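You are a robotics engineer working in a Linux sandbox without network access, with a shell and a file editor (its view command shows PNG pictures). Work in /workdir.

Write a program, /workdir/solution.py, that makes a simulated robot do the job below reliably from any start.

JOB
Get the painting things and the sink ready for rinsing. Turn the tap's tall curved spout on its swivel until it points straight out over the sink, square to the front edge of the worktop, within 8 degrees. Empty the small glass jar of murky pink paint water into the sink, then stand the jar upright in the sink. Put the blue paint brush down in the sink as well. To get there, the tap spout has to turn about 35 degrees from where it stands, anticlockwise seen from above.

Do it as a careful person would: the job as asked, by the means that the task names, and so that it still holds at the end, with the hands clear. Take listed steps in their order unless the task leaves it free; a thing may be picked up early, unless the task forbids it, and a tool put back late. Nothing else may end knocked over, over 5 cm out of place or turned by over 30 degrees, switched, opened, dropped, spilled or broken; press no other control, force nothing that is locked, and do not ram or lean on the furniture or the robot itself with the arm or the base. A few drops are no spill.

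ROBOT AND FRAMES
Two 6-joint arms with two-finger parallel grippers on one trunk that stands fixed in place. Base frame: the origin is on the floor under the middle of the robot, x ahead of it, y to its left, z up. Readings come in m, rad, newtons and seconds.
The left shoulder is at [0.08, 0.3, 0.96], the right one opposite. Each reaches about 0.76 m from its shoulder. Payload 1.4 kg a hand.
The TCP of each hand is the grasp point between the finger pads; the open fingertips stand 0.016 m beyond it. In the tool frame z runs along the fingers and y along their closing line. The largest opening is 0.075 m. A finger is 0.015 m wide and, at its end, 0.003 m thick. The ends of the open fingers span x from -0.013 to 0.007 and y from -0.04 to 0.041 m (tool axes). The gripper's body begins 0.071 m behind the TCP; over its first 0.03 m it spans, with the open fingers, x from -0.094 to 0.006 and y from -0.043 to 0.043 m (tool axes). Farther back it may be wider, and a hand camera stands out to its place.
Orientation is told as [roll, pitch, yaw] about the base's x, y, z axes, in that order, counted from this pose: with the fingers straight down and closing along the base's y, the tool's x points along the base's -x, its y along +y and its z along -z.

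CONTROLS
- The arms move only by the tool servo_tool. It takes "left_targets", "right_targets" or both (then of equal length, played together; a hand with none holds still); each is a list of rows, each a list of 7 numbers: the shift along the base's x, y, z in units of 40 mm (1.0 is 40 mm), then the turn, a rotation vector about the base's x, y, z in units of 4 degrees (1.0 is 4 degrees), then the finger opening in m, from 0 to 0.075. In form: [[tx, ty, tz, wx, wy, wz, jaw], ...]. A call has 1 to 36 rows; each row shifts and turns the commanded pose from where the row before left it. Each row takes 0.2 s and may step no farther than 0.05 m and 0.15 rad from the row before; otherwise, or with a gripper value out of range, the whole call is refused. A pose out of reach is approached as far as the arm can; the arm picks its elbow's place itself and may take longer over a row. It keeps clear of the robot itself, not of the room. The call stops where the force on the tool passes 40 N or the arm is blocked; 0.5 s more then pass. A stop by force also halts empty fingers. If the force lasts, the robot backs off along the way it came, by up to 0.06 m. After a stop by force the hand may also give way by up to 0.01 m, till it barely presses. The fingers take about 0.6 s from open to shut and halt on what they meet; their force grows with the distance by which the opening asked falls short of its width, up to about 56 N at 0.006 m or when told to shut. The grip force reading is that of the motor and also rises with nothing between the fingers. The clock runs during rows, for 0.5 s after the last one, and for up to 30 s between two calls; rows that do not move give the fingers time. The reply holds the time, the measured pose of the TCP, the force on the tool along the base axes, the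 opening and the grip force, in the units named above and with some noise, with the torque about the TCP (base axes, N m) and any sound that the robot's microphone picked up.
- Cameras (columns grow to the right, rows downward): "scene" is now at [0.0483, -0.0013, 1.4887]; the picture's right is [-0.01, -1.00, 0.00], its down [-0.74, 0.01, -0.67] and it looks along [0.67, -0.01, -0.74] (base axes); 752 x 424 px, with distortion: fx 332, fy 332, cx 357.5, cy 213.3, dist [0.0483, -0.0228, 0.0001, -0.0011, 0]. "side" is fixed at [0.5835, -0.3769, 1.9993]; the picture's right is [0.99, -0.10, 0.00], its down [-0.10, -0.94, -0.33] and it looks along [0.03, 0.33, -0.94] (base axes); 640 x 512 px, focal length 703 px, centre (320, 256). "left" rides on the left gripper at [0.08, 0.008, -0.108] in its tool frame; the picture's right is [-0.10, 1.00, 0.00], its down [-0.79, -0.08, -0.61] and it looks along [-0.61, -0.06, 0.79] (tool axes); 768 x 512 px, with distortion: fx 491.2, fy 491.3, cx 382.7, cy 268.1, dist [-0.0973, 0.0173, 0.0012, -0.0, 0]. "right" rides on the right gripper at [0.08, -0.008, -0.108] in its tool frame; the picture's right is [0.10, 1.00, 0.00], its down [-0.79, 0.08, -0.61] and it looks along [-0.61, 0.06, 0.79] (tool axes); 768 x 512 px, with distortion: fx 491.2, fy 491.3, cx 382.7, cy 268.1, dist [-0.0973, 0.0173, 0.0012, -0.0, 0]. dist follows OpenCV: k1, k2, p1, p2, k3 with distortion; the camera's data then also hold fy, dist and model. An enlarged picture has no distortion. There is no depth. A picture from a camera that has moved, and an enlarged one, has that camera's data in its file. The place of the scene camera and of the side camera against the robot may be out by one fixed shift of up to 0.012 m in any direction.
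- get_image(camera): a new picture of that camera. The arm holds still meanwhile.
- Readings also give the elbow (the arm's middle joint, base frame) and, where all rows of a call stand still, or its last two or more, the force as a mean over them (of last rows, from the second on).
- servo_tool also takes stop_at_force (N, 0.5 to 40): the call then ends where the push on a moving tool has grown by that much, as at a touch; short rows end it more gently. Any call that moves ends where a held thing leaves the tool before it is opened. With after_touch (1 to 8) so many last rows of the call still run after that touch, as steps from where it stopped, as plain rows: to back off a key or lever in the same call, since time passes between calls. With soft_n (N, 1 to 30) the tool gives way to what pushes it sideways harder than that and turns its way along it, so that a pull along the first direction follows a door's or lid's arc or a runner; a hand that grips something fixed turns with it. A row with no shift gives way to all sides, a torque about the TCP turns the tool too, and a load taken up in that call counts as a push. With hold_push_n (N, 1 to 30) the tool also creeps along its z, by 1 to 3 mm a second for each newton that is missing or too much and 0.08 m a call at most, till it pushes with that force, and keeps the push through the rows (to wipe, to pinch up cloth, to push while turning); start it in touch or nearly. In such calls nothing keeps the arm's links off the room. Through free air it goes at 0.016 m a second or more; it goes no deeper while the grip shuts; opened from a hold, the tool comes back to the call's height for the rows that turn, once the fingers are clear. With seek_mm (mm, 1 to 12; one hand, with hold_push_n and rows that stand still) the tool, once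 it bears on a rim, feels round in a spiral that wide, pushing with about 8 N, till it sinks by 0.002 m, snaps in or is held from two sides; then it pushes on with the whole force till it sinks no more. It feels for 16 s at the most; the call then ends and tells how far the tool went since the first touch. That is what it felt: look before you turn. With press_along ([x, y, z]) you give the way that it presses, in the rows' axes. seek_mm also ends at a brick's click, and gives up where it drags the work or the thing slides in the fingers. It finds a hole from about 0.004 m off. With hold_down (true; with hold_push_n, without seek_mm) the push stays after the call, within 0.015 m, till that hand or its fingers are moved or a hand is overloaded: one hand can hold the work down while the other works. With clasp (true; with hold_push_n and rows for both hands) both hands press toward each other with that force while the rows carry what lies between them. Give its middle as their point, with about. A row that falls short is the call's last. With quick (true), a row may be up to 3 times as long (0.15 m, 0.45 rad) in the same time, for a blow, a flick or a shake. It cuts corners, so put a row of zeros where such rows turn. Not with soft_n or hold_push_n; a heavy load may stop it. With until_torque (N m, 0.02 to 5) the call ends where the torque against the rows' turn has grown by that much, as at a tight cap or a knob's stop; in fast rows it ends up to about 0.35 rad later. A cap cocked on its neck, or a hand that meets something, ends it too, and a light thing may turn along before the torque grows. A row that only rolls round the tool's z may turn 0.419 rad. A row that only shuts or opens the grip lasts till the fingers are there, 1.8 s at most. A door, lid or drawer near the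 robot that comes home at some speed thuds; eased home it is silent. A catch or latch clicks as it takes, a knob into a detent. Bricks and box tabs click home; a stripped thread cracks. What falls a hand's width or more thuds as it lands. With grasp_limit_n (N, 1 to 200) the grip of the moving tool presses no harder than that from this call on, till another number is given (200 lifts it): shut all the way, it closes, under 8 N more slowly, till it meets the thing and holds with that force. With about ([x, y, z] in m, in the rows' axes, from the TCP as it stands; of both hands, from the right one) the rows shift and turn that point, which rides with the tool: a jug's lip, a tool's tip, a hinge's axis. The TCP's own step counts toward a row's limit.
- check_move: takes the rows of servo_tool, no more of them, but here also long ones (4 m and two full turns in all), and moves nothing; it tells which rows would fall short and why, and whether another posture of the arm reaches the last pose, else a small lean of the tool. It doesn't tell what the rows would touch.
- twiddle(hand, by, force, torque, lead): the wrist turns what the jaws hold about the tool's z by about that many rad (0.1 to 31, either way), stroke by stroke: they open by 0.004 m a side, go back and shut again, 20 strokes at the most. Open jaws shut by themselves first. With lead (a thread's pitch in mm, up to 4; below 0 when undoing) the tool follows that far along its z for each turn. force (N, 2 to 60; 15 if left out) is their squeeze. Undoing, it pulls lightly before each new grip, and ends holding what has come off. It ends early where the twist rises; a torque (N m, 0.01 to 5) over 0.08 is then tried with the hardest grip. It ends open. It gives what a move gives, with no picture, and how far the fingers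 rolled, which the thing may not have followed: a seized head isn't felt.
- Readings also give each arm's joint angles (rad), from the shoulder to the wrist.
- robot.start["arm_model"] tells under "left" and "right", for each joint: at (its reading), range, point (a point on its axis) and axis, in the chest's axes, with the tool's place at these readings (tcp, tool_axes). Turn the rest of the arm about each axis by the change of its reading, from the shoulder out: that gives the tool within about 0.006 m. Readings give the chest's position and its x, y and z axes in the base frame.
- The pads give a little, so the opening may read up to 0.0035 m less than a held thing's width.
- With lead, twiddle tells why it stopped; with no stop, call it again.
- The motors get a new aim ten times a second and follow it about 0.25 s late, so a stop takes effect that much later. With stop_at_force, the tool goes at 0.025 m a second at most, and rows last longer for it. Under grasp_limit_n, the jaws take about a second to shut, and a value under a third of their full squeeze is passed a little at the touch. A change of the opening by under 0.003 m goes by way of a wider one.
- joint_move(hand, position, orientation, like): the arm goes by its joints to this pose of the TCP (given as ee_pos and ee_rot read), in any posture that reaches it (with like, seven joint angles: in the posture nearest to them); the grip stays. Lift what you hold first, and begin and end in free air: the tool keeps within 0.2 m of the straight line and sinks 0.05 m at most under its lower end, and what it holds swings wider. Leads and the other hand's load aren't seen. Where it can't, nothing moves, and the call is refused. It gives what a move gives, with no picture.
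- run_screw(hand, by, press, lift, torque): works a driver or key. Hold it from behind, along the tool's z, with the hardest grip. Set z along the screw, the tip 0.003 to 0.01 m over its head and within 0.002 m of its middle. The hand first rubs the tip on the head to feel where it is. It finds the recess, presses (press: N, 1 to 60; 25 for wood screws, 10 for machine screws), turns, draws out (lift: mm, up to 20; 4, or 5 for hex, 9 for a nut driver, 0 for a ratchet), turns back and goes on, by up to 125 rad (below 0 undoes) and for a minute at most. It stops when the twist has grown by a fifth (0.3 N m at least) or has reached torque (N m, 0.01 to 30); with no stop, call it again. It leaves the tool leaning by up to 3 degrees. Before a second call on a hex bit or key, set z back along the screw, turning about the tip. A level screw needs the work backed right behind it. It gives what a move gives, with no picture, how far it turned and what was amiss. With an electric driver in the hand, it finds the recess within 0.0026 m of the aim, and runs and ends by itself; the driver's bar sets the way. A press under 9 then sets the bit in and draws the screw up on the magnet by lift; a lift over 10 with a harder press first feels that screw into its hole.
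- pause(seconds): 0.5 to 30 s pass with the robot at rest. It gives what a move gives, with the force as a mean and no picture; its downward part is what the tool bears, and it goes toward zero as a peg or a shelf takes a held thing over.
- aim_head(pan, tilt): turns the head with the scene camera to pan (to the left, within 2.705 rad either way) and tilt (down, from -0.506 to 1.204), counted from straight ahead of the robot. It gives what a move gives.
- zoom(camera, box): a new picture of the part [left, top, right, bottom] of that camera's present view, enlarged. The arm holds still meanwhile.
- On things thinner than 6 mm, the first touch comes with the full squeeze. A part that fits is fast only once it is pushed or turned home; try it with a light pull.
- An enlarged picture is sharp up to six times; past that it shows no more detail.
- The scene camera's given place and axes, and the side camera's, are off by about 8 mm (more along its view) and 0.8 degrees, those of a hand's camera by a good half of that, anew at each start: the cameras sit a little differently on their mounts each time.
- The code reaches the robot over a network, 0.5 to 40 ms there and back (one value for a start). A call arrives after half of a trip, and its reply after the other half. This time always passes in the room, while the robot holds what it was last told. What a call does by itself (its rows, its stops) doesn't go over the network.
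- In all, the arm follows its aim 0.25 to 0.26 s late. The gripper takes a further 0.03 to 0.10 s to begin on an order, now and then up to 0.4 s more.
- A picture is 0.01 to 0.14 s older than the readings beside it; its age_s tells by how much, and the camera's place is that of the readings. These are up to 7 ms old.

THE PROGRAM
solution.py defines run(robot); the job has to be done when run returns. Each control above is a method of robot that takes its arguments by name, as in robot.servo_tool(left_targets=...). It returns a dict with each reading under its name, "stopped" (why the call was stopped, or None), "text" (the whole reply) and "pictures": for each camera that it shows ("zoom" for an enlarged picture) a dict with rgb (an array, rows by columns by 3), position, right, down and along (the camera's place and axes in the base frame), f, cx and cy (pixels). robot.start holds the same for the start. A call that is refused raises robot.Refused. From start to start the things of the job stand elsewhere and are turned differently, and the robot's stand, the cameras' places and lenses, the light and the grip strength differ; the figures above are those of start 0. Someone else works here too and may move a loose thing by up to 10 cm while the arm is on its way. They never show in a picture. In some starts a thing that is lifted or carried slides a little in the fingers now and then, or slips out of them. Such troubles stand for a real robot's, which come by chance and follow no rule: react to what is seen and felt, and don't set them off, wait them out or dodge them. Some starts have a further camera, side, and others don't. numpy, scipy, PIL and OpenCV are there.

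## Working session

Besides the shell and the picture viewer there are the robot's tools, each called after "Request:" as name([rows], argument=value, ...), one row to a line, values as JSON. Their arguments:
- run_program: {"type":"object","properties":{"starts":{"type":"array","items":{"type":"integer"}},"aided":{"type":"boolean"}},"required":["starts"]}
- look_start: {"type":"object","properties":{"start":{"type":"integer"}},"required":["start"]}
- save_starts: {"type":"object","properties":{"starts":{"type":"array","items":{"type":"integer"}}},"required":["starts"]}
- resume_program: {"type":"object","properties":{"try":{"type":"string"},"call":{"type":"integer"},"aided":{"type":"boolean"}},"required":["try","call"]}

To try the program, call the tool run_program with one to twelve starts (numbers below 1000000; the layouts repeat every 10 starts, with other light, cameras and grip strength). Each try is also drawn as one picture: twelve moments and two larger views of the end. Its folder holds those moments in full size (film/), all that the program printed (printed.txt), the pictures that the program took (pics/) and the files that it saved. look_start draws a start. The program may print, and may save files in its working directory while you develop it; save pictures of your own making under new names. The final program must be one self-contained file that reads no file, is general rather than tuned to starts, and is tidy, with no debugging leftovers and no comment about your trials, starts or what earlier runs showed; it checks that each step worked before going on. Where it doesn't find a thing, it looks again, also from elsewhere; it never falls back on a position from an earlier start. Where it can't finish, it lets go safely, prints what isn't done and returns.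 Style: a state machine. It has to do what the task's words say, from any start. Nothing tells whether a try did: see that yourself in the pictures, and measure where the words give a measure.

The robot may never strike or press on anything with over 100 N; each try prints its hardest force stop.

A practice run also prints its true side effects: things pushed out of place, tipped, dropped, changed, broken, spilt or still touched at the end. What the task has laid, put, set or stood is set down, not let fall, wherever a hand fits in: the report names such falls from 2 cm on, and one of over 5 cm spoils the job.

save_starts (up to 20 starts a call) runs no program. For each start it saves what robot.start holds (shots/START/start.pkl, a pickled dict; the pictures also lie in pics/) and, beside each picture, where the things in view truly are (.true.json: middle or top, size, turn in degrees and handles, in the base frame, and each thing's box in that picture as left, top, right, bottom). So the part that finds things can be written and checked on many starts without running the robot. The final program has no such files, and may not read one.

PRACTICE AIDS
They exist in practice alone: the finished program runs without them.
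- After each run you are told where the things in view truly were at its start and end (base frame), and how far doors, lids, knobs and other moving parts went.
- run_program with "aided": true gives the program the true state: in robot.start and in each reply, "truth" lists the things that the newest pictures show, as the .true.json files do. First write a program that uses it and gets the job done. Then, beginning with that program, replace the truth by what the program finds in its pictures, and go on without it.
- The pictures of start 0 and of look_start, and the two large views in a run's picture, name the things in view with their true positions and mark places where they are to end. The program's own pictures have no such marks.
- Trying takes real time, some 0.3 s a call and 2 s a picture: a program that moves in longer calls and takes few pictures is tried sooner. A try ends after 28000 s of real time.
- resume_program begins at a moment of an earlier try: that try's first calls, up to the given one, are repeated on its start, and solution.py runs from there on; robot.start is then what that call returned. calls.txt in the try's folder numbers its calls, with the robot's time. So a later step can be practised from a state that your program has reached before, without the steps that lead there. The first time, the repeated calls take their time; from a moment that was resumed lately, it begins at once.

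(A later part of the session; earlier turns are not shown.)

```bash
cd /workdir; cat src/a_geometry.py src/b_cameras.py src/c_finding.py
```

```text
"""Get the painting things and the sink ready for rinsing.

The job is a state machine (class Job): turn the spout, empty the jar, stand it in the sink and lay
the brush beside it. The sink is found first, and the head camera and both arms are then calibrated
against its edges. All places are in the sink's frame: the origin is on the floor under the middle
of the bowl, x runs toward the wall, y to the left and z up. Units are m, rad and N.
"""

import copy
import itertools
from collections import Counter
from dataclasses import dataclass, replace
from enum import Enum, auto

import cv2
import numpy as np
from scipy import ndimage
from scipy.optimize import least_squares
from scipy.spatial.transform import Rotation, Slerp

# The worktop and the sink.
WORKTOP_Z, DECK_Z, FLOOR_Z = 0.91, 0.913, 0.74
WORKTOP_FRONT, WORKTOP_BACK = -0.3165, 0.308
DECK_FRONT, DECK_BACK, DECK_SIDE = -0.2255, 0.2865, 0.271
BOWL_TOP, BOWL_FLOOR = np.array([0.187, 0.232]), np.array([0.165, 0.21])
DRAIN, DRAIN_RADIUS, DRAIN_SEAL_RADIUS = np.array([0.03, 0.0, FLOOR_Z]), 0.046, 0.031

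# The tap.
TAP = np.array([0.235, 0.0, 0.0])
BEND_RADIUS, BEND_Z, NOZZLE_Z, TUBE_RADIUS = 0.095, 1.166, 1.115, 0.012

# The jar and the brush.
JAR_HEIGHT, JAR_RADIUS, RIM_RADIUS = 0.095, 0.041, 0.0324
FULL_WEIGHT, EMPTY_WEIGHT = 3.4, 1.7
BRUSH_LENGTH, HANDLE_LENGTH, HANDLE_RADIUS = 0.18, 0.127, 0.004

# The robot.
OPEN, FINGERTIP, FINGER_EDGE, TRUNK_RADIUS = 0.075, 0.016, 0.006, 0.12
FINGERS_DOWN = np.diag([-1.0, 1.0, -1.0])

# How the things are handled. The jar is wider than the jaws, so its wall is pinched from above.
STRAIGHT = np.radians(5)        # the spout is straight within this angle
PINCH_LEAN = np.radians(40)     # the fingers lean forward by this angle, for the sake of reach
PINCH_BANK = np.radians(15)     # and outward by this one, along the jar's shoulder
PINCH_DEPTH = 0.03              # their tips go so far under the rim
PINCH_GAP = 0.036               # and pass the wall with this opening
LEAST_PINCH = 0.007             # shut closer than this, they hold too little of the curved wall
PIVOT_PER_GAP = 55.0            # as the jar pivots toward the line of the fingers, they close further
POUR_TILT = np.radians(135)     # at this tilt the jar's shoulder runs dry as well
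BRUSH_GAP = 0.028               # the fingers go round the brush with this opening, and at one of these leans
BRUSH_LEANS = np.radians([-12, 0, 12, 24, 34, 42])

UP = np.array([0.0, 0.0, 1.0])
ALL_WAYS = Rotation.create_group("I").apply([0.8, 0.48, 0.36])


# ---------------------------------------------------------------------------------------------
# Geometry
# ---------------------------------------------------------------------------------------------

def length(v):
    return np.linalg.norm(v, axis=-1)


def unit(v):
    return np.asarray(v, float) / (length(v)[..., None] + 1e-12)


def times(amounts, vectors):
    return np.asarray(amounts, float)[..., None] * vectors


def turn(vector):
    return Rotation.from_rotvec(np.reshape(vector, (-1, 3))).as_matrix().reshape(*np.shape(vector), 3)


def turn_vector(matrix):
    return Rotation.from_matrix(np.reshape(matrix, (-1, 3, 3))).as_rotvec().reshape(np.shape(matrix)[:-1])


def apply(matrices, vectors):
    return np.einsum("...ij,...j->...i", matrices, vectors)


def heading(angle):
    return np.stack([np.cos(angle), np.sin(angle), np.zeros_like(angle)], -1)


def bearing(v):
    return np.arctan2(v[..., 1], v[..., 0])


def combinations(*choices):
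    """One array for each list of choices, together holding every combination."""
    return [axis.ravel() for axis in np.meshgrid(*choices, indexing="ij")]


def tool_axes(yaw, lean, bank=0.0):
    """Fingers down, then leant forward, then banked sideways, then turned to face along yaw."""
    return turn(times(yaw, UP)) @ turn(times(bank, [1, 0, 0])) @ turn(times(lean, [0, -1, 0])) @ FINGERS_DOWN


def inside_bowl(points, half, corner=0.045):
    """How far points lie within a rounded rectangle about the bowl's middle; negative outside."""
    over = np.abs(points[..., :2]) - half + corner
    return corner - length(np.maximum(over, 0)) - np.minimum(over.max(-1), 0)


def balls_at(points, radius):
    return np.column_stack([points, np.broadcast_to(radius, len(points))])


def spout_line(angle):
    """The middle line of the spout from its foot to its outlet; angle 0 is straight out."""
    bend = np.linspace(0, np.pi, 19)
    out = BEND_RADIUS * np.r_[0, 1 - np.cos(bend), 2]
    height = np.r_[1.0, BEND_Z + BEND_RADIUS * np.sin(bend), NOZZLE_Z + TUBE_RADIUS]
    return TAP - np.outer(out, heading(angle)) + np.outer(height, UP)


def evolve(score, guesses, rounds, rng):
    """Improve a crowd of guesses by differential evolution, and return it with the best first."""
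    guesses = guesses.copy()
    values = score(guesses)
    for _ in range(rounds):
        leaders = guesses[rng.choice(np.argsort(-values)[:len(values) // 5], len(values))]
        trials = guesses + 0.5 * (leaders - guesses + rng.permutation(guesses) - rng.permutation(guesses))
        trial_values = score(trials)
        better = trial_values > values
        guesses[better], values[better] = trials[better], trial_values[better]
    return guesses[np.argsort(-values)]


# ---------------------------------------------------------------------------------------------
# Cameras and their calibration
# ---------------------------------------------------------------------------------------------

class View:
    """A picture and the camera that took it."""

    def __init__(self, picture):
        self.rgb = np.asarray(picture["rgb"])
        self.position = np.array(picture["position"], float)
        self.axes = turn(turn_vector(np.array([picture[k] for k in ("right", "down", "along")]).T))
        self.focal = np.array([picture["f"], picture.get("fy", picture["f"])], float)
        self.centre = np.array([picture["cx"], picture["cy"]], float)
        self.dist = np.array(picture.get("dist", np.zeros(5)), float)

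    def placed(self, position, axes):
        other = copy.copy(self)
        other.position, other.axes = position, axes
        return other

    def nudged(self, error):
        return self.placed(self.position + error[:3], turn(error[3:]) @ self.axes)

    def project(self, points):
        local = (np.asarray(points, float) - self.position) @ self.axes
        depth = np.maximum(local[..., 2], 1e-3)
        x, y = local[..., 0] / depth, local[..., 1] / depth
        k1, k2, p1, p2, k3 = self.dist
        r2 = np.minimum(x * x + y * y, 2.5)
        gain = 1 + r2 * (k1 + r2 * (k2 + r2 * k3))
        u = x * gain + 2 * p1 * x * y + p2 * (r2 + 2 * x * x)
        v = y * gain + 2 * p2 * x * y + p1 * (r2 + 2 * y * y)
        return np.clip(np.stack([u, v], -1) * self.focal + self.centre, -2e4, 2e4)

    def on_level(self, pixels, height):
        """Where the rays of these pixels meet a level plane."""
        flat = (np.reshape(pixels, (-1, 1, 2)) - self.centre) / self.focal
        flat = cv2.undistortPoints(flat, np.eye(3), self.dist).reshape(-1, 2)
        rays = np.column_stack([flat, np.ones(len(flat))]) @ self.axes.T
        return self.position + rays * (height - self.position[2]) / np.minimum(rays[:, 2:], -1e-3)

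    def scale(self, point):
        """Pixels for each metre at a point."""
        return self.focal[0] / max((point - self.position) @ self.axes[:, 2], 0.02)

    def shows(self, points, margin=10):
        pixels = self.project(points)
        ahead = (points - self.position) @ self.axes[:, 2] > 0.02
        return ahead & ((pixels > margin) & (pixels < np.array(self.rgb.shape[1::-1]) - margin)).all(-1)

    def covered(self, balls):
        """The pixels that some balls, rows of x, y, z and radius, hide."""
        mask = np.zeros(self.rgb.shape[:2], np.uint8)
        for ball in balls[self.shows(balls[:, :3], -200)]:
            skin = self.project(ball[:3] + ball[3] * ALL_WAYS)
            cv2.fillConvexPoly(mask, cv2.convexHull(np.int32(skin * 8)), 1, shift=3)
        return mask > 0

    def logs(self, blur=0.7):
        return cv2.GaussianBlur(np.log(self.rgb.astype(np.float32) + 10), (0, 0), blur)

    def whiteness(self, blur=0.7):
        return self.logs(blur) @ np.float32([0.15, 0.25, 0.6])


def sample(image, pixels):
    """The image's values at the pixels; not a number outside it."""
    return ndimage.map_coordinates(image, [pixels[..., 1], pixels[..., 0]], order=1, cval=np.nan)


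class Outline:
    """Straight edges of a known thing, each running so that its brighter side is on the left."""

    def __init__(self, edges):
        self.points = np.vstack([np.linspace(a, b, n + 2)[1:-1] for a, b, n in edges])
        self.along = np.vstack([np.tile(unit(np.subtract(b, a)), (n, 1)) for a, b, n in edges])
        self.edge = np.repeat(np.arange(len(edges)), [n for _, _, n in edges])

    def in_view(self, view):
        pixels = view.project(self.points)
        return pixels, unit(view.project(self.points + 1e-3 * self.along) - pixels)[:, ::-1] * [1, -1]

    def trace(self, view, image, reach):
        """Seek each edge point across its edge: the pixels, their normals, and which were found."""
        pixels, normals = self.in_view(view)
        offsets = np.arange(-reach - 1, reach + 1.01, 0.25)
        profile = sample(image, pixels[:, None] + offsets[:, None] * normals[:, None])
        rise, offsets = np.nan_to_num(profile[:, 8:] - profile[:, :-8]), offsets[4:-4]
        best = (np.sqrt(np.maximum(rise, 0)) * (1 - 0.4 * (offsets / reach) ** 2)).argmax(1)
        found = (rise[np.arange(len(best)), best] > 0.05) & np.isfinite(profile).all(1)
        return pixels + offsets[best, None] * normals, normals, found


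def sink_outline():
    def rectangle(front, back, side, z, corner, n):
        return [((front + corner, side, z), (back - corner, side, z), n),
                ((back, side - corner, z), (back, corner - side, z), n // 2),
                ((back - corner, -side, z), (front + corner, -side, z), n),
                ((front, corner - side, z), (front, side - corner, z), n)]

    seal = DRAIN + DRAIN_SEAL_RADIUS * heading(np.linspace(2 * np.pi, 0, 21))
    return Outline([((WORKTOP_FRONT, 0.7, WORKTOP_Z), (WORKTOP_FRONT, -0.7, WORKTOP_Z), 80),
                    ((WORKTOP_BACK, -0.8, WORKTOP_Z), (WORKTOP_BACK, 0.8, WORKTOP_Z), 60),
                    *rectangle(DECK_FRONT, DECK_BACK, DECK_SIDE, WORKTOP_Z, 0.015, 36),
                    *rectangle(-BOWL_TOP[0], *BOWL_TOP, WORKTOP_Z + 0.001, 0.045, 16),
                    *[(a, b, 1) for a, b in zip(seal, seal[1:])]])


def finger_corners(side, gap):
    """The corners of a finger's silhouette in its hand's camera, in tool axes."""
    corners = np.array([(0.006, 0.0228, -0.0473), (0.006, 0.0076, -0.0107), (0.006, 0.0029, 0.016),
                        (0.006, 0.0, 0.016), (-0.0071, 0.0, 0.016), (-0.0504, 0.002, -0.035)])
    return (corners + [0, gap / 2, 0]) * [1, side, 1]


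def finger_outline(gap):
    edges = []
    for side in (1, -1):
        corners = finger_corners(side, gap)
        edges += [(*(b, a)[::side], n) for a, b, n in zip(corners, corners[1:], (14, 12, 2, 5, 14))]
    return Outline(edges)


def finger_mask(view, gap):
    """The pixels of a hand camera, placed in tool axes, that its own gripper hides."""
    mask = np.zeros(view.rgb.shape[:2], np.uint8)
    parts = [np.vstack([finger_corners(side, gap), (0.007, side * (gap / 2 + 0.034), -0.06)]) for side in (1, -1)]
    for part in parts + [list(itertools.product((-0.05, 0.007), (-0.07, 0.07), (-0.058, -0.075)))]:
        cv2.fillConvexPoly(mask, cv2.convexHull(np.int32(view.project(part))), 1)
    return cv2.dilate(mask, np.ones((25, 25), np.uint8)) > 0


SINK_OUTLINE = sink_outline()


def match_outline(view, image, outline, doubt, coarsest):
    """Search from coarse to fine for the shift and turn of the camera that lay the outline on the image."""
    rng = np.random.default_rng(coarsest)
    root = np.linalg.cholesky(doubt + 1e-10 * np.eye(6))
    pixels, normals = outline.in_view(view)
    near = (np.abs(pixels - view.centre) < view.centre + 120).all(1)
    points, normals = outline.points[near] - view.position, normals[near]
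    known = np.isfinite(image)

    def scorer(width):
        soft = (cv2.GaussianBlur(np.nan_to_num(image), (0, 0), width / 2)
                / (cv2.GaussianBlur(known.astype(np.float32), (0, 0), width / 2) + 1e-6))
        soft[~known] = np.nan

        def score(guesses):
            errors = guesses @ root.T
            at = view.project((points - errors[:, None, :3]) @ turn(errors[:, 3:]) + view.position)
            contrast = np.nan_to_num(sample(soft, at + width * normals) - sample(soft, at - width * normals))
            return np.tanh(contrast / 0.2).sum(1) - 0.4 * (guesses ** 2).sum(1)
        return score

    guesses = rng.standard_normal((2000, 6))
    for width, rounds, keep in zip(np.geomspace(coarsest, 2.5, 5), (0, 8, 12, 12, 8), (250, 200, 120, 80, 1)):
        guesses = evolve(scorer(width), guesses, rounds, rng)[:keep]
    return root @ guesses[0]


def calibrate(place, image, outline, error, doubt):
    """Fit the errors of a camera's place to an outline in its image.

    place(error) gives the view, and doubt is the covariance of the errors so far. Returns the new
    errors, their covariance, and the share of the outline in view that lies on edges of the image,
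    all from the best of several attempts.
    """
    view = place(error)
    others = [place(error + 1e-5 * step) for step in np.eye(len(error))]
    effect = np.array([np.r_[other.position - view.position, turn_vector(other.axes @ view.axes.T)]
                       for other in others]).T / 1e-5
    view_doubt = effect @ doubt @ effect.T
    gain, weights = doubt @ effect.T @ np.linalg.inv(view_doubt), np.linalg.inv(np.linalg.cholesky(doubt))

    def misses(guess, seen, normals, found):
        return ((place(guess).project(outline.points) - seen) * normals).sum(1)[found]

    def cost(guess, reach, traced):
        miss = misses(guess, *traced)
        return np.r_[0.5 * miss / np.sqrt(1 + (2.5 * miss / reach) ** 2), weights @ (guess - error)]

    def attempt(coarsest):
        fitted = error + gain @ match_outline(view, image, outline, view_doubt, coarsest)
        for reach in (8, 5, 3, 2):
            traced = outline.trace(place(fitted), image, reach)
            fit = least_squares(cost, fitted, x_scale=0.01, max_nfev=8, args=(reach, traced))
            fitted = fit.x
        in_view = np.isfinite(sample(image, place(fitted).project(outline.points))).sum()
        share = (np.abs(misses(fitted, *traced)) < 1.3).sum() / max(in_view, 80)
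        return fitted, np.linalg.inv(fit.jac.T @ fit.jac), share

    return max(map(attempt, (16, 10, 6, 4)), key=lambda result: result[2])


# ---------------------------------------------------------------------------------------------
# Finding the things
# ---------------------------------------------------------------------------------------------

@dataclass(eq=False)
class Jar:
    rim: np.ndarray
    axis: np.ndarray
    full: bool = False

    @property
    def in_sink(self):
        return self.rim[2] < WORKTOP_Z

    def balls(self):
        return balls_at(self.rim - np.outer([0.034, 0.07], self.axis), 0.047)

    def carried(self, position, axes):
        """Where a jar that is given in tool axes is at this pose of the tool."""
        return Jar(position + apply(axes, self.rim), apply(axes, self.axis))

    def post(self):
        return (*self.rim, JAR_RADIUS)


@dataclass(eq=False)
class Brush:
    middle: np.ndarray
    direction: float

    @property
    def in_sink(self):
        return self.middle[2] < (WORKTOP_Z + FLOOR_Z) / 2

    def balls(self):
        along = np.linspace(-BRUSH_LENGTH / 2, BRUSH_LENGTH / 2, 16)
        return balls_at(self.middle + np.outer(along, heading(self.direction)), 0.012)


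def blobs(mask, least):
    """The pixels of each patch of a mask that has at least so many, the largest first."""
    _, labels, stats, _ = cv2.connectedComponentsWithStats(mask.astype(np.uint8))
    sizes = stats[1:, cv2.CC_STAT_AREA]
    return [np.argwhere(labels == k + 1)[:, ::-1] for k in np.argsort(-sizes) if sizes[k] >= least]


def tint(view, channel, against):
    """How much one colour outweighs another, counted from the picture's bright parts."""
    logs = view.logs(1.0)
    excess, darkest = logs[..., channel] - logs[..., against], logs.min(-1)
    return excess - np.median(excess[darkest >= np.percentile(darkest, 85)])


def busyness(view, blur=1.0):
    return np.hypot(*np.gradient(view.logs(blur).mean(-1)))


def on_worktop(points, margin=0.0):
    x, y = points[..., 0], points[..., 1]
    return (x > WORKTOP_FRONT + margin) & (x < WORKTOP_BACK - margin) & (np.abs(y) < 0.95)


def resting_level(view, pixel, height):
    """The level of the surface under what a pixel shows at some height over it, or None."""
    if inside_bowl(view.on_level(pixel, DECK_Z + height)[0], BOWL_TOP) > 0:
        return FLOOR_Z
    point = view.on_level(pixel, WORKTOP_Z + height)[0]
    if not on_worktop(point):
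        return None
    return DECK_Z if point[0] > DECK_FRONT and abs(point[1]) < DECK_SIDE else WORKTOP_Z


def find_spout(view):
    """The spout's angle, from its glinting shape before the plain wall; None if it does not show."""
    width = 2 * TUBE_RADIUS * view.scale(TAP + [-BEND_RADIUS, 0, BEND_Z])
    grey = cv2.GaussianBlur(view.rgb[..., 1], (0, 0), 1.0)
    wall = cv2.medianBlur(grey, 2 * int(3 * width) + 1)
    odd = np.abs(np.log((grey + 10.0) / (wall + 10.0))) + 4 * busyness(view)
    votes = np.tanh((odd - 0.15) / 0.08)

    def shape(angle):
        line = np.int32(8 * view.project(spout_line(angle)))
        return cv2.polylines(np.zeros_like(grey), [line], False, 1, int(round(width)), shift=3) > 0

    best = max(np.radians(np.arange(-75, 75, 0.5)), key=lambda angle: votes[shape(angle)].sum())
    return best if votes[shape(best)].mean() > 0.5 else None


def find_water(view):
    """About where the rim is of a jar with pink water in it, or None."""
    pink = ndimage.binary_opening(tint(view, 0, 1) > 0.2, iterations=2)
    for pixels in blobs(pink, 40):
        level = resting_level(view, pixels.mean(0), 0.028)
        if level is not None:
            water = view.on_level(pixels.mean(0), level + 0.028)[0]
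            if 0.035 < np.sqrt(len(pixels)) / view.scale(water) < 0.12:
                return np.r_[water[:2], level + JAR_HEIGHT]
    return None


def shows_water(view, jar):
    """Whether a close view shows pink water in the lower half of the jar."""
    inside = jar.rim - 0.065 * jar.axis + 0.015 * ALL_WAYS
    return np.mean(sample(tint(view, 0, 1), view.project(inside)) > 0.12) > 0.4


def rim_scorer(view, near, blur):
    """A function that tells how well the jar's dark rim shows round given middles."""
    scale = view.scale(near)
    image, width = view.logs(max(blur * scale, 0.6))[..., 0], max((0.0015 + 2 * blur) * scale, 2)
    circle = RIM_RADIUS * heading(np.linspace(0, 2 * np.pi, 40, endpoint=False))

    def score(rims):
        pixels = view.project(rims[:, None] + circle)
        across = width * unit(np.roll(pixels, 1, 1) - np.roll(pixels, -1, 1))[..., ::-1] * [1, -1]
        dip = np.minimum(sample(image, pixels + across), sample(image, pixels - across)) - sample(image, pixels)
        return np.tanh(np.maximum(np.nan_to_num(dip), -0.02) / 0.15).mean(1)
    return score


def fit_rim(view, guess, spread, least=0.45):
    """The middle of an upright jar's rim, sought so far along x, y and z round the guess, or None."""
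    rng = np.random.default_rng(0)
    rims = guess + spread * rng.uniform(-1, 1, (int(3000 + 1e6 * spread[0] * spread[1]), 3))
    for blur, rounds, keep in ((0.001, 0, 300), (0.0006, 8, 150), (0.0003, 20, 1)):
        score = rim_scorer(view, guess, blur)
        rims = evolve(score, rims, rounds, rng)[:keep]
    return rims[0] if score(rims)[0] > least else None


def find_jar(view, zoom, last):
    """The upright jar, sought over pink water, round where it last was and in the bowl, or None."""
    water = find_water(view)
    areas = [(water, 0.025), (last and last.rim, 0.1), ((FLOOR_Z + JAR_HEIGHT) * UP, 0.17)]
    for guess, spread in areas:
        if guess is not None and view.shows(guess):
            rim = fit_rim(zoom(guess, spread + 0.07), guess, (spread, spread, 0))
            if rim is not None:
                return Jar(rim, UP, full=water is not None and length(rim - water) < JAR_RADIUS)
    return None


def find_brush(view):
    """The brush, known by its thin blue handle with the black ferrule at one end, or None."""
    blue, light = tint(view, 2, 0), view.logs()[..., 2]
    for pixels in itertools.chain.from_iterable(blobs(blue > least, 20) for least in (0.2, 0.1, 0.4)):
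        level = resting_level(view, pixels.mean(0), HANDLE_RADIUS)
        if level is None:
            continue
        points = view.on_level(pixels, level + HANDLE_RADIUS)
        centre = points.mean(0)
        ways = np.linalg.svd(points - centre, full_matrices=False)[2]
        along, across, _ = ways @ (points - centre).T
        if not 0.5 < np.ptp(along) / HANDLE_LENGTH < 1.25 or across.std() > 0.006:
            continue
        ends = [(centre + along.max() * ways[0], ways[0]), (centre + along.min() * ways[0], -ways[0])]
        beyond = [np.median(sample(light, view.project(end + np.outer([0.008, 0.012, 0.016, 0.02], way))))
                  for end, way in ends]
        around = centre + 0.07 * ALL_WAYS * [1, 1, 0]
        if abs(beyond[0] - beyond[1]) > 0.2 and np.mean(sample(blue, view.project(around)) > 0.3) < 0.25:
            end, way = ends[int(np.argmin(beyond))]
            middle = end - (HANDLE_LENGTH - BRUSH_LENGTH / 2) * way
            return Brush(np.r_[middle[:2], level], bearing(way))
    return None


def fit_brush(view, brush):
    """The sideways shift that lays the brush on a dark line in a close view; None if there is no such line."""
    along, across = heading(brush.direction + np.array([0, np.pi / 2]))
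    away = along * np.sign((brush.middle - view.position) @ along)
    shifts = times(np.linspace(-0.025, 0.025, 51), across)
    line = brush.middle + HANDLE_RADIUS * UP + times(np.linspace(-0.07, 0.05, 13), away)
    profiles = sample(view.logs(2.0)[..., 0], view.project(line[view.shows(line), None] + shifts))
    dips = np.fmax(np.array([profiles[:, :-20], profiles[:, 20:]]) - profiles[:, 10:-10], 0)
    best = ndimage.gaussian_filter1d(np.tanh(dips.min(0) / 0.4).sum(0), 3).argmax()
    dark = ndimage.maximum_filter1d(dips.mean(0), 9)[:, best] > 0.25
    return shifts[best + 10] if dark.sum() >= max(len(dark) - 1, 3) else None


def find_clutter(view, known):
    """Posts (x, y, top, radius) round whatever stands on the worktop besides the known balls."""
    height, width = view.rgb.shape[:2]
    ground = view.on_level(np.mgrid[:height, :width][::-1].reshape(2, -1).T, WORKTOP_Z).reshape(height, width, 3)
    deck = (ground[..., 0] > DECK_FRONT - 0.025) & (np.abs(ground[..., 1]) < DECK_SIDE + 0.025)
    hidden = ndimage.binary_dilation(view.covered(known), iterations=12)
    edges = (busyness(view, 1.3) > 0.025) & on_worktop(ground, 0.03) & ~deck & ~hidden
    x, y = combinations(np.arange(WORKTOP_FRONT, WORKTOP_BACK, 0.01), np.arange(-1, 1, 0.01))
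    columns = np.column_stack([x, y, 0 * x + WORKTOP_Z])[:, None] + np.outer(np.arange(0, 0.25, 0.02), UP)
    posts = []
    for pixels in blobs(ndimage.binary_dilation(edges, iterations=4), 400):
        shape = cv2.fillConvexPoly(np.zeros((height, width)), cv2.convexHull(np.int32(pixels)), 1)
        tall = 0.02 * np.cumprod(sample(shape, view.project(columns)) > 0.5, axis=1).sum(1)
        if tall.max() > 0.05:
            middle, radius = cv2.minEnclosingCircle(np.float32(columns[tall > 0.05, 0, :2]))
            posts.append((*middle, WORKTOP_Z + tall.max(), radius))
    return posts
```

```bash
cd /workdir; cat src/d_model.py src/e_robot.py
```

```text
# ---------------------------------------------------------------------------------------------
# Models of the arm and of the room
# ---------------------------------------------------------------------------------------------

def palm_balls(gap):
    """Balls, in tool axes, that cover the gripper and its camera up to the roots of the fingers."""
    middle = [(0.08, 0, -0.118, 0.026), (0.04, 0, -0.122, 0.012), (-0.044, 0, -0.105, 0.033)]
    half = np.array([(-0.011, gap / 2 + 0.016, -0.058, 0.018), (-0.05, gap / 2 + 0.016, -0.06, 0.018),
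                     (-0.02, 0.022, -0.078, 0.022), (-0.072, 0.022, -0.078, 0.024)])
    return np.vstack([middle, half, half * [1, -1, 1, 1]])


def hand_balls(gap):
    finger = np.array([(-0.002, gap / 2 + 0.002, 0.009, 0.008), (-0.014, gap / 2 + 0.005, -0.022, 0.018)])
    return np.vstack([palm_balls(gap), finger, finger * [1, -1, 1, 1]])


class Kinematics:
    """Forward and closed-form inverse kinematics of one arm, in the base frame, from the robot's own model."""

    LEAST_BEND = 0.15
    STIFFNESS = np.array([80, 80, 80, 10, 10, 10])

    def __init__(self, model, chest):
        used = [i for i, axis in enumerate(model["axis"]) if np.any(axis)]
        self.at = np.array(model["at"])[used]
        self.low, self.high = np.array(model["range"])[used].T
        self.points = np.array(model["point"])[used] + chest
        self.axes = unit(np.array(model["axis"])[used])
        self.tcp = np.array(model["tcp"]) + chest
        self.tool = turn(turn_vector(np.array(model["tool_axes"]).T))
        self.base, self.shoulder, elbow, wrist, yoke, flange = self.points
        hub = flange + self.axes[5] * ((yoke - flange) @ self.axes[5])
        self.upper, self.fore, self.link = length(np.diff([self.shoulder, elbow, wrist, hub], axis=0))
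        self.hub = self.tool.T @ (hub - self.tcp)
        fingers = self.tool[:, 2]
        self.signs = np.sign([self.axes[0][2], 1, 1, 1,
                              self.axes[4] @ np.cross(fingers, self.axes[1]), self.axes[5] @ fingers])
        self.zero = self.at - self.signs * self._angles(self.tcp, self.tool)
        self.low[2] = self.zero[2] + self.LEAST_BEND
        self.link_balls = {1: balls_at(np.linspace(self.shoulder, elbow, 4)[2:], [0.04, 0.055]),
                           2: balls_at(np.linspace(elbow, wrist, 6)[1:], [0.036] * 4 + [0.046]),
                           3: balls_at([hub, hub + 1.4 * (yoke - hub)], 0.04)}

    def _angles(self, position, axes):
        hub = position + axes @ self.hub
        swing = bearing(hub - self.base)
        out, side, fingers = heading(swing), heading(swing + np.pi / 2), axes[..., 2]
        pitch = (np.arctan2((fingers * out).sum(-1), fingers[..., 2]) + np.pi / 4) % (2 * np.pi) - np.pi / 4
        yaw = np.arcsin(np.clip((fingers * side).sum(-1), -1, 1))
        roll = np.arctan2((axes[..., 0] * side).sum(-1), (axes[..., 1] * side).sum(-1))
        far = length((hub - self.base)[..., :2]) - length((self.shoulder - self.base)[:2]) - self.link * np.sin(pitch)
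        high = hub[..., 2] - self.shoulder[2] - self.link * np.cos(pitch)
        cosine = (far ** 2 + high ** 2 - self.upper ** 2 - self.fore ** 2) / (2 * self.upper * self.fore)
        bend = np.arccos(np.clip(cosine, -1, 1))
        lift = np.arctan2(far, high) - np.arctan2(self.fore * np.sin(bend), self.upper + self.fore * np.cos(bend))
        return np.stack([swing, lift, bend, pitch - lift - bend, yaw, roll], -1)

    def inverse(self, position, axes):
        return self.zero + self.signs * self._angles(position, axes)

    def slack(self, joints):
        """How far the joints are from their nearest end; a stretched elbow counts as one."""
        return np.minimum(joints - self.low, self.high - joints).min(-1)

    def _links(self, joints):
        turned, shifted = np.eye(3), np.zeros(3)
        for k, (point, axis) in enumerate(zip(self.points, self.axes)):
            step = turn((joints[..., k, None] - self.at[k]) * axis)
            turned, shifted = turned @ step, shifted + apply(turned, point - step @ point)
            yield turned, shifted

    def forward(self, joints):
        *_, (turned, shifted) = self._links(joints)
        return turned @ self.tcp + shifted, turned @ self.tool

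    def sag(self, joints):
        """How far each joint gives way for each newton that hangs on the TCP."""
        heights = self.forward(joints[..., None, :] + 1e-4 * np.eye(7, 6))[0][..., 2]
        return (heights[..., :6] - heights[..., 6:]) / 1e-4 / self.STIFFNESS

    def balls(self, joints, hand):
        """The middles and radii of balls that cover the arm, with those of the hand given in tool axes."""
        parts = {**self.link_balls, 5: balls_at(self.tcp + hand[:, :3] @ self.tool.T, hand[:, 3])}
        middles = [parts[k][:, :3] @ np.swapaxes(turned, -1, -2) + shifted[..., None, :]
                   for k, (turned, shifted) in enumerate(self._links(joints)) if k in parts]
        return np.concatenate(middles, -2), np.vstack(list(parts.values()))[:, 3]


@dataclass(eq=False)
class Room:
    """What the arms must keep clear of. A post is an upright cylinder: x, y, top and radius."""

    spout: float
    posts: list
    jar: Jar = None

    TAP_POSTS = [(TAP[0], 0, BEND_Z, TUBE_RADIUS), (TAP[0], -0.025, 1.07, 0.05)]

    def without_jar(self):
        return replace(self, jar=None)

    def distance(self, points):
        def corner(a, b):
            return np.where((a > 0) & (b > 0), np.hypot(a, b), np.maximum(a, b))

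        x, y, z = np.moveaxis(points, -1, 0)
        taper = np.clip((DECK_Z - z) / (DECK_Z - FLOOR_Z), 0, 1) * (BOWL_TOP - BOWL_FLOOR)[0]
        furniture = corner(np.maximum(inside_bowl(points, BOWL_TOP) - taper, WORKTOP_FRONT - x), z - DECK_Z)
        out = (TAP - points) @ heading(self.spout) - BEND_RADIUS
        off_tube = np.where(z > BEND_Z, np.hypot(out, z - BEND_Z) - BEND_RADIUS,
                            np.hypot(out - BEND_RADIUS, np.maximum(NOZZLE_Z + TUBE_RADIUS - z, 0)))
        spout = np.hypot(off_tube, (TAP - points) @ heading(self.spout + np.pi / 2)) - TUBE_RADIUS
        distances = [furniture, spout, z - FLOOR_Z, WORKTOP_BACK - x]
        posts = self.TAP_POSTS + self.posts + ([self.jar.post()] if self.jar else [])
        distances += [corner(np.hypot(x - a, y - b) - radius, z - top) for a, b, top, radius in posts]
        return np.min(distances, axis=0)


# ---------------------------------------------------------------------------------------------
# The head and the arms
# ---------------------------------------------------------------------------------------------

class Setback(Exception):
    """A step did not work out."""


class Head:
    """The head camera. Its error is the shift and turn that take it into the sink's frame."""

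    TILT = 0.74
    AHEAD = np.array([-0.65, 0, 0, 0, 0, 0])
    DOUBT = np.diag([0.06, 0.2, 0.012, 0.018, 0.018, 0.03]) ** 2

    def __init__(self, robot):
        self.robot = robot
        self.pan = self.error = self.whole = None

    @property
    def base(self):
        return self.error[:3] * [1, 1, 0]

    def aim(self, pan):
        """Turn the head and calibrate it against the sink. False if the sink is not made out."""
        if pan != self.pan:
            self.robot.aim_head(pan=float(pan), tilt=self.TILT)
            self.robot.pause(seconds=0.5)
            view = self._picture()
            error, _, share = calibrate(view.nudged, view.whiteness(), SINK_OUTLINE, self.AHEAD, self.DOUBT)
            self.pan = None
            if share > 0.81:
                self.pan, self.error, self.whole = pan, error, view.nudged(error)
        return pan == self.pan

    def _picture(self):
        return View(self.robot.get_image(camera="scene")["pictures"]["scene"])

    def look(self):
        return self._picture().nudged(self.error)

    def zoom(self, point, radius):
        pixels = np.clip(self.whole.project(point + radius * ALL_WAYS), 0, self.whole.rgb.shape[1::-1])
        box = [int(edge) for edge in (*pixels.min(0), *pixels.max(0))]
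        return View(self.robot.zoom(camera="scene", box=box)["pictures"]["zoom"]).nudged(self.error)


class Arm:
    """One arm. Its error holds six joint offsets, the base's place, and its camera's shift and turn."""

    DOUBT = np.diag([0.012, 0.01, 0.015, 0.045, 0.025, 0.05, 0.018, 0.015, 0.004] + [0.006] * 3 + [0.005] * 3) ** 2
    DRIFT = np.diag([0.002] * 6 + [0.001] * 3 + [0.0002] * 6) ** 2
    PARKED = np.array([-0.9, -0.7, 1.9, 1.2, np.pi / 2, 0.0])
    BRISK, GENTLE, STEADY, SLOW = 0.03, 0.015, 0.01, 0.005

    def __init__(self, robot, side):
        self.robot, self.side = robot, side
        self.model = Kinematics(robot.start["arm_model"][side], np.array(robot.start["chest position"]))
        self.error, self.doubt, self.good_views = np.zeros(15), self.DOUBT, 0
        self._read(robot.start)
        self.command = self.goal = self.joints
        self.jaw = self.opening = self.first_gap = OPEN
        self.weight, self.load, self.trail = 0.0, np.zeros((0, 4)), []
        view, (position, axes) = View(robot.start["pictures"][side]), self.reading
        self.camera = view.placed(axes.T @ (view.position - position), axes.T @ view.axes)

    def _read(self, reply):
        axes = Rotation.from_euler("xyz", reply[f"{self.side}_ee_rot"]).as_matrix() @ FINGERS_DOWN
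        self.reading = np.array(reply[f"{self.side}_ee_pos"]), axes
        self.gap = reply[f"{self.side}_finger_gap"]

    # Where the arm truly is.

    @property
    def joints(self):
        return self.model.inverse(*self.reading)

    @property
    def pose(self):
        return self.pose_at(self.joints, self.error)

    @property
    def shoulder(self):
        return self.model.base + self.error[6:9]

    @property
    def calibrated(self):
        return self.good_views >= 4

    @property
    def holds(self):
        return len(self.load) > 0 and self.gap > 0.002

    @property
    def hand(self):
        return np.vstack([hand_balls(self.gap), self.load])

    def pose_at(self, joints, error):
        position, axes = self.model.forward(joints + error[:6])
        return position + error[6:9], axes

    def joints_for(self, position, axes):
        return self.model.inverse(position - self.error[6:9], axes) - self.error[:6]

    def balls(self, joints, hand):
        middles, radii = self.model.balls(joints + self.error[:6], hand)
        return middles + self.error[6:9], radii

    def clearance(self, joints, room, hand):
        middles, radii = self.balls(joints, hand)
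        from_trunk = length((middles - self.error[6:9])[..., :2]) - TRUNK_RADIUS
        return (np.minimum(room.distance(middles), from_trunk) - radii).min(-1)

    # Looking.

    def view_at(self, view, joints, error):
        (position, axes), mount = self.pose_at(joints, error), self.camera.nudged(error[9:])
        return view.placed(position + axes @ mount.position, axes @ mount.axes)

    def look(self):
        view = View(self.robot.get_image(camera=self.side)["pictures"][self.side])
        axes = view.axes @ self.camera.axes.T
        self.reading = view.position - axes @ self.camera.position, axes
        return self.view_at(view, self.joints, self.error)

    def hidden_pixels(self):
        return finger_mask(self.camera.nudged(self.error[9:]), self.gap)

    def calibrate_camera(self, view):
        """Learn from the fingers in a picture how the camera sits on the hand."""
        self._learn(lambda error: self.camera.nudged(error[9:]), view.whiteness(), finger_outline(self.gap))

    def calibrate_joints(self, view):
        """Learn from the sink in a picture, just taken, where the arm truly is."""
        joints, image = self.joints, np.where(self.hidden_pixels(), np.nan, view.whiteness())
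        self.good_views += self._learn(lambda error: self.view_at(view, joints, error), image, SINK_OUTLINE)

    def _learn(self, place, image, outline):
        error, doubt, share = calibrate(place, image, outline, self.error, self.doubt + self.DRIFT)
        if share > 0.7:
            self.error, self.doubt = error, doubt
        return share > 0.7

    # Moving.

    def _play(self, postures, **options):
        positions, axes = self.model.forward(np.vstack([self.command, postures]))
        spins = np.degrees(turn_vector(axes[1:] @ np.swapaxes(axes[:-1], 1, 2)))
        rows = np.column_stack([np.diff(positions, axis=0) / 0.04, spins / 4, [self.jaw] * len(spins)]).tolist()
        for first in range(0, len(rows), 36):
            reply = self.robot.servo_tool(**{f"{self.side}_targets": rows[first:first + 36]}, **options)
            self.command = postures[first:first + 36][-1]
            self._read(reply)
            if "out of reach" in reply["text"]:
                self.command = self.model.inverse(self.model.forward(self.command)[0], self.reading[1])
            if reply["stopped"] or (len(self.load) and not self.holds):
                self.command = self.goal = self.joints
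                raise Setback(reply["stopped"] or "the hand has lost what it held")

    def move(self, postures, pace, weight=None):
        """Move through postures, easing in and out, with pace as the step of a row.

        The joints are soft, so they are led by as much as the weight in the hand pulls them back.
        """
        postures = np.vstack([self.goal, postures])
        positions, axes = self.model.forward(postures)
        legs = np.max([length(np.diff(positions, axis=0)), np.abs(np.diff(postures, axis=0)).max(1) / 3.5,
                       length(turn_vector(axes[1:] @ np.swapaxes(axes[:-1], 1, 2))) / 3.5], axis=0)
        marks = np.r_[0, np.cumsum(legs + 1e-9)]
        part = np.cumsum(np.convolve(np.ones(int(np.ceil(marks[-1] / pace))), [1, 1, 1, 0, 0]))
        part = part / part[-1]
        steps = np.transpose([np.interp(part * marks[-1], marks, joint) for joint in postures.T])
        old_lead = self.command - self.goal - self.weight * self.model.sag(self.goal)
        weights = self.weight + part * (0 if weight is None else weight - self.weight)
        self.goal, self.weight = steps[-1], weights[-1]
        self.trail.extend(steps)
        self._play(steps + times(weights, self.model.sag(steps)) + times(1 - part, old_lead))

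    def follow(self, positions, axes, pace=GENTLE, weight=None):
        """Move in straight lines through one pose or several."""
        position, now = self.pose_at(self.goal, self.error)
        positions, axes = np.vstack([position, positions]), np.vstack([[now], np.reshape(axes, (-1, 3, 3))])
        marks, fine = np.arange(len(positions)), np.arange(1, 8 * len(positions) - 7) / 8
        positions = np.transpose([np.interp(fine, marks, axis) for axis in positions.T])
        self.move(self.joints_for(positions, Slerp(marks, Rotation.from_matrix(axes))(fine).as_matrix()), pace, weight)

    def settle(self, within=0.0015, most=0.05):
        """Lead the joints against their friction, by most rad at the most, till the hand is at its goal."""
        start = self.command
        for _ in range(4):
            if length(self.pose[0] - self.pose_at(self.goal, self.error)[0]) < within:
                break
            command = np.clip(self.command + 0.75 * (self.goal - self.joints), start - most, start + most)
            self._play(self.command + times([0.3, 0.6, 0.85, 1, 1], command - self.command))

    def grip(self, force=200):
        self.jaw = 0.0
        self._play([self.command] * 5, grasp_limit_n=force)
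        self.first_gap, self.trail = self.gap, [self.goal]

    def put_back(self):
        """Go back to where the fingers gripped, by the way that the hand has come, and let go there."""
        apart = length(self.trail - self.joints)
        self.move(self.trail[np.argmax(apart < apart.min() + 0.03)::-1], self.STEADY)
        self.move(self.goal, self.SLOW, weight=0.0)
        self.let_go()

    def open(self, opening=None):
        """Open the fingers so wide, or else as wide as they were before they gripped."""
        self.weight, self.load = 0.0, np.zeros((0, 4))
        self.jaw = self.opening = opening or self.opening
        self._play([self.command] * 5)

    def let_go(self, opening=None):
        """Stop pushing on what the fingers hold, then open them."""
        self.move(self.joints, self.SLOW)
        self.open(opening)

    def travel(self, goal, room):
        """Go to a posture by a smooth way round whatever is in the room."""
        start, part, rng = self.goal, np.linspace(0, 1, 31), np.random.default_rng(0)

        def way(bows):
            return start + times(part, goal - start) + np.sin(np.pi * np.outer(part, [1, 2])) @ bows.reshape(-1, 2, 6)

        def score(bows):
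            joints = way(bows)
            cramped = (np.maximum(1 - self.clearance(joints, room, self.hand) / 0.06, 0) ** 4
                       + np.maximum(1 - self.model.slack(joints) / 0.1, 0) ** 4)
            return -cramped.sum(1) - 0.3 * (bows ** 2).sum(1)

        for spread in (0.15, 0.3, 0.5):
            guesses = np.linspace(0, spread, 60)[:, None] * rng.standard_normal((60, 12))
            joints = way(evolve(score, guesses, 30, rng)[0])[0]
            clear, slack = self.clearance(joints, room, self.hand), self.model.slack(joints)
            if clear.min() > min(0.015, *clear[[0, -1]]) - 0.003 and slack.min() >= min(0.01, *slack[[0, -1]]):
                return self.move(joints[1:], self.BRISK)
        raise Setback(f"the {self.side} arm has no free way")

    def rise(self):
        """Lift the camera straight up, leaning the hand no more than the wrist needs."""
        position, axes = self.pose
        camera, sideways = position + axes @ self.camera.position, np.cross(position - self.shoulder, UP)
        cameras = camera + times(np.linspace(0, max(1.2 - camera[2], 0), 13)[np.r_[0, 0:13]], UP)
        leant = turn(times(np.linspace(0, 1.4, 71), unit(sideways))) @ axes
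        positions = cameras[:, None] - leant @ self.camera.position
        slack = self.model.slack(self.joints_for(positions, np.broadcast_to(leant, (14, 71, 3, 3))))
        least = np.minimum(slack, 0.1).argmax(1)
        self.follow(positions[np.arange(14), least], leant[least])

    def lower(self, room):
        """Lower the hand straight down till what it holds rests on whatever is under it."""
        position, axes = self.pose
        positions = position - times(np.arange(0, 0.5, 0.005), UP)
        free = self.clearance(self.joints_for(positions, axes), room, self.hand) > -0.015
        self.follow(positions[free.argmin()], axes, self.SLOW, weight=0.0)

    def park(self, room):
        if not np.allclose(self.goal, self.PARKED):
            self.travel(self.PARKED, room)
            self.open(OPEN)
```

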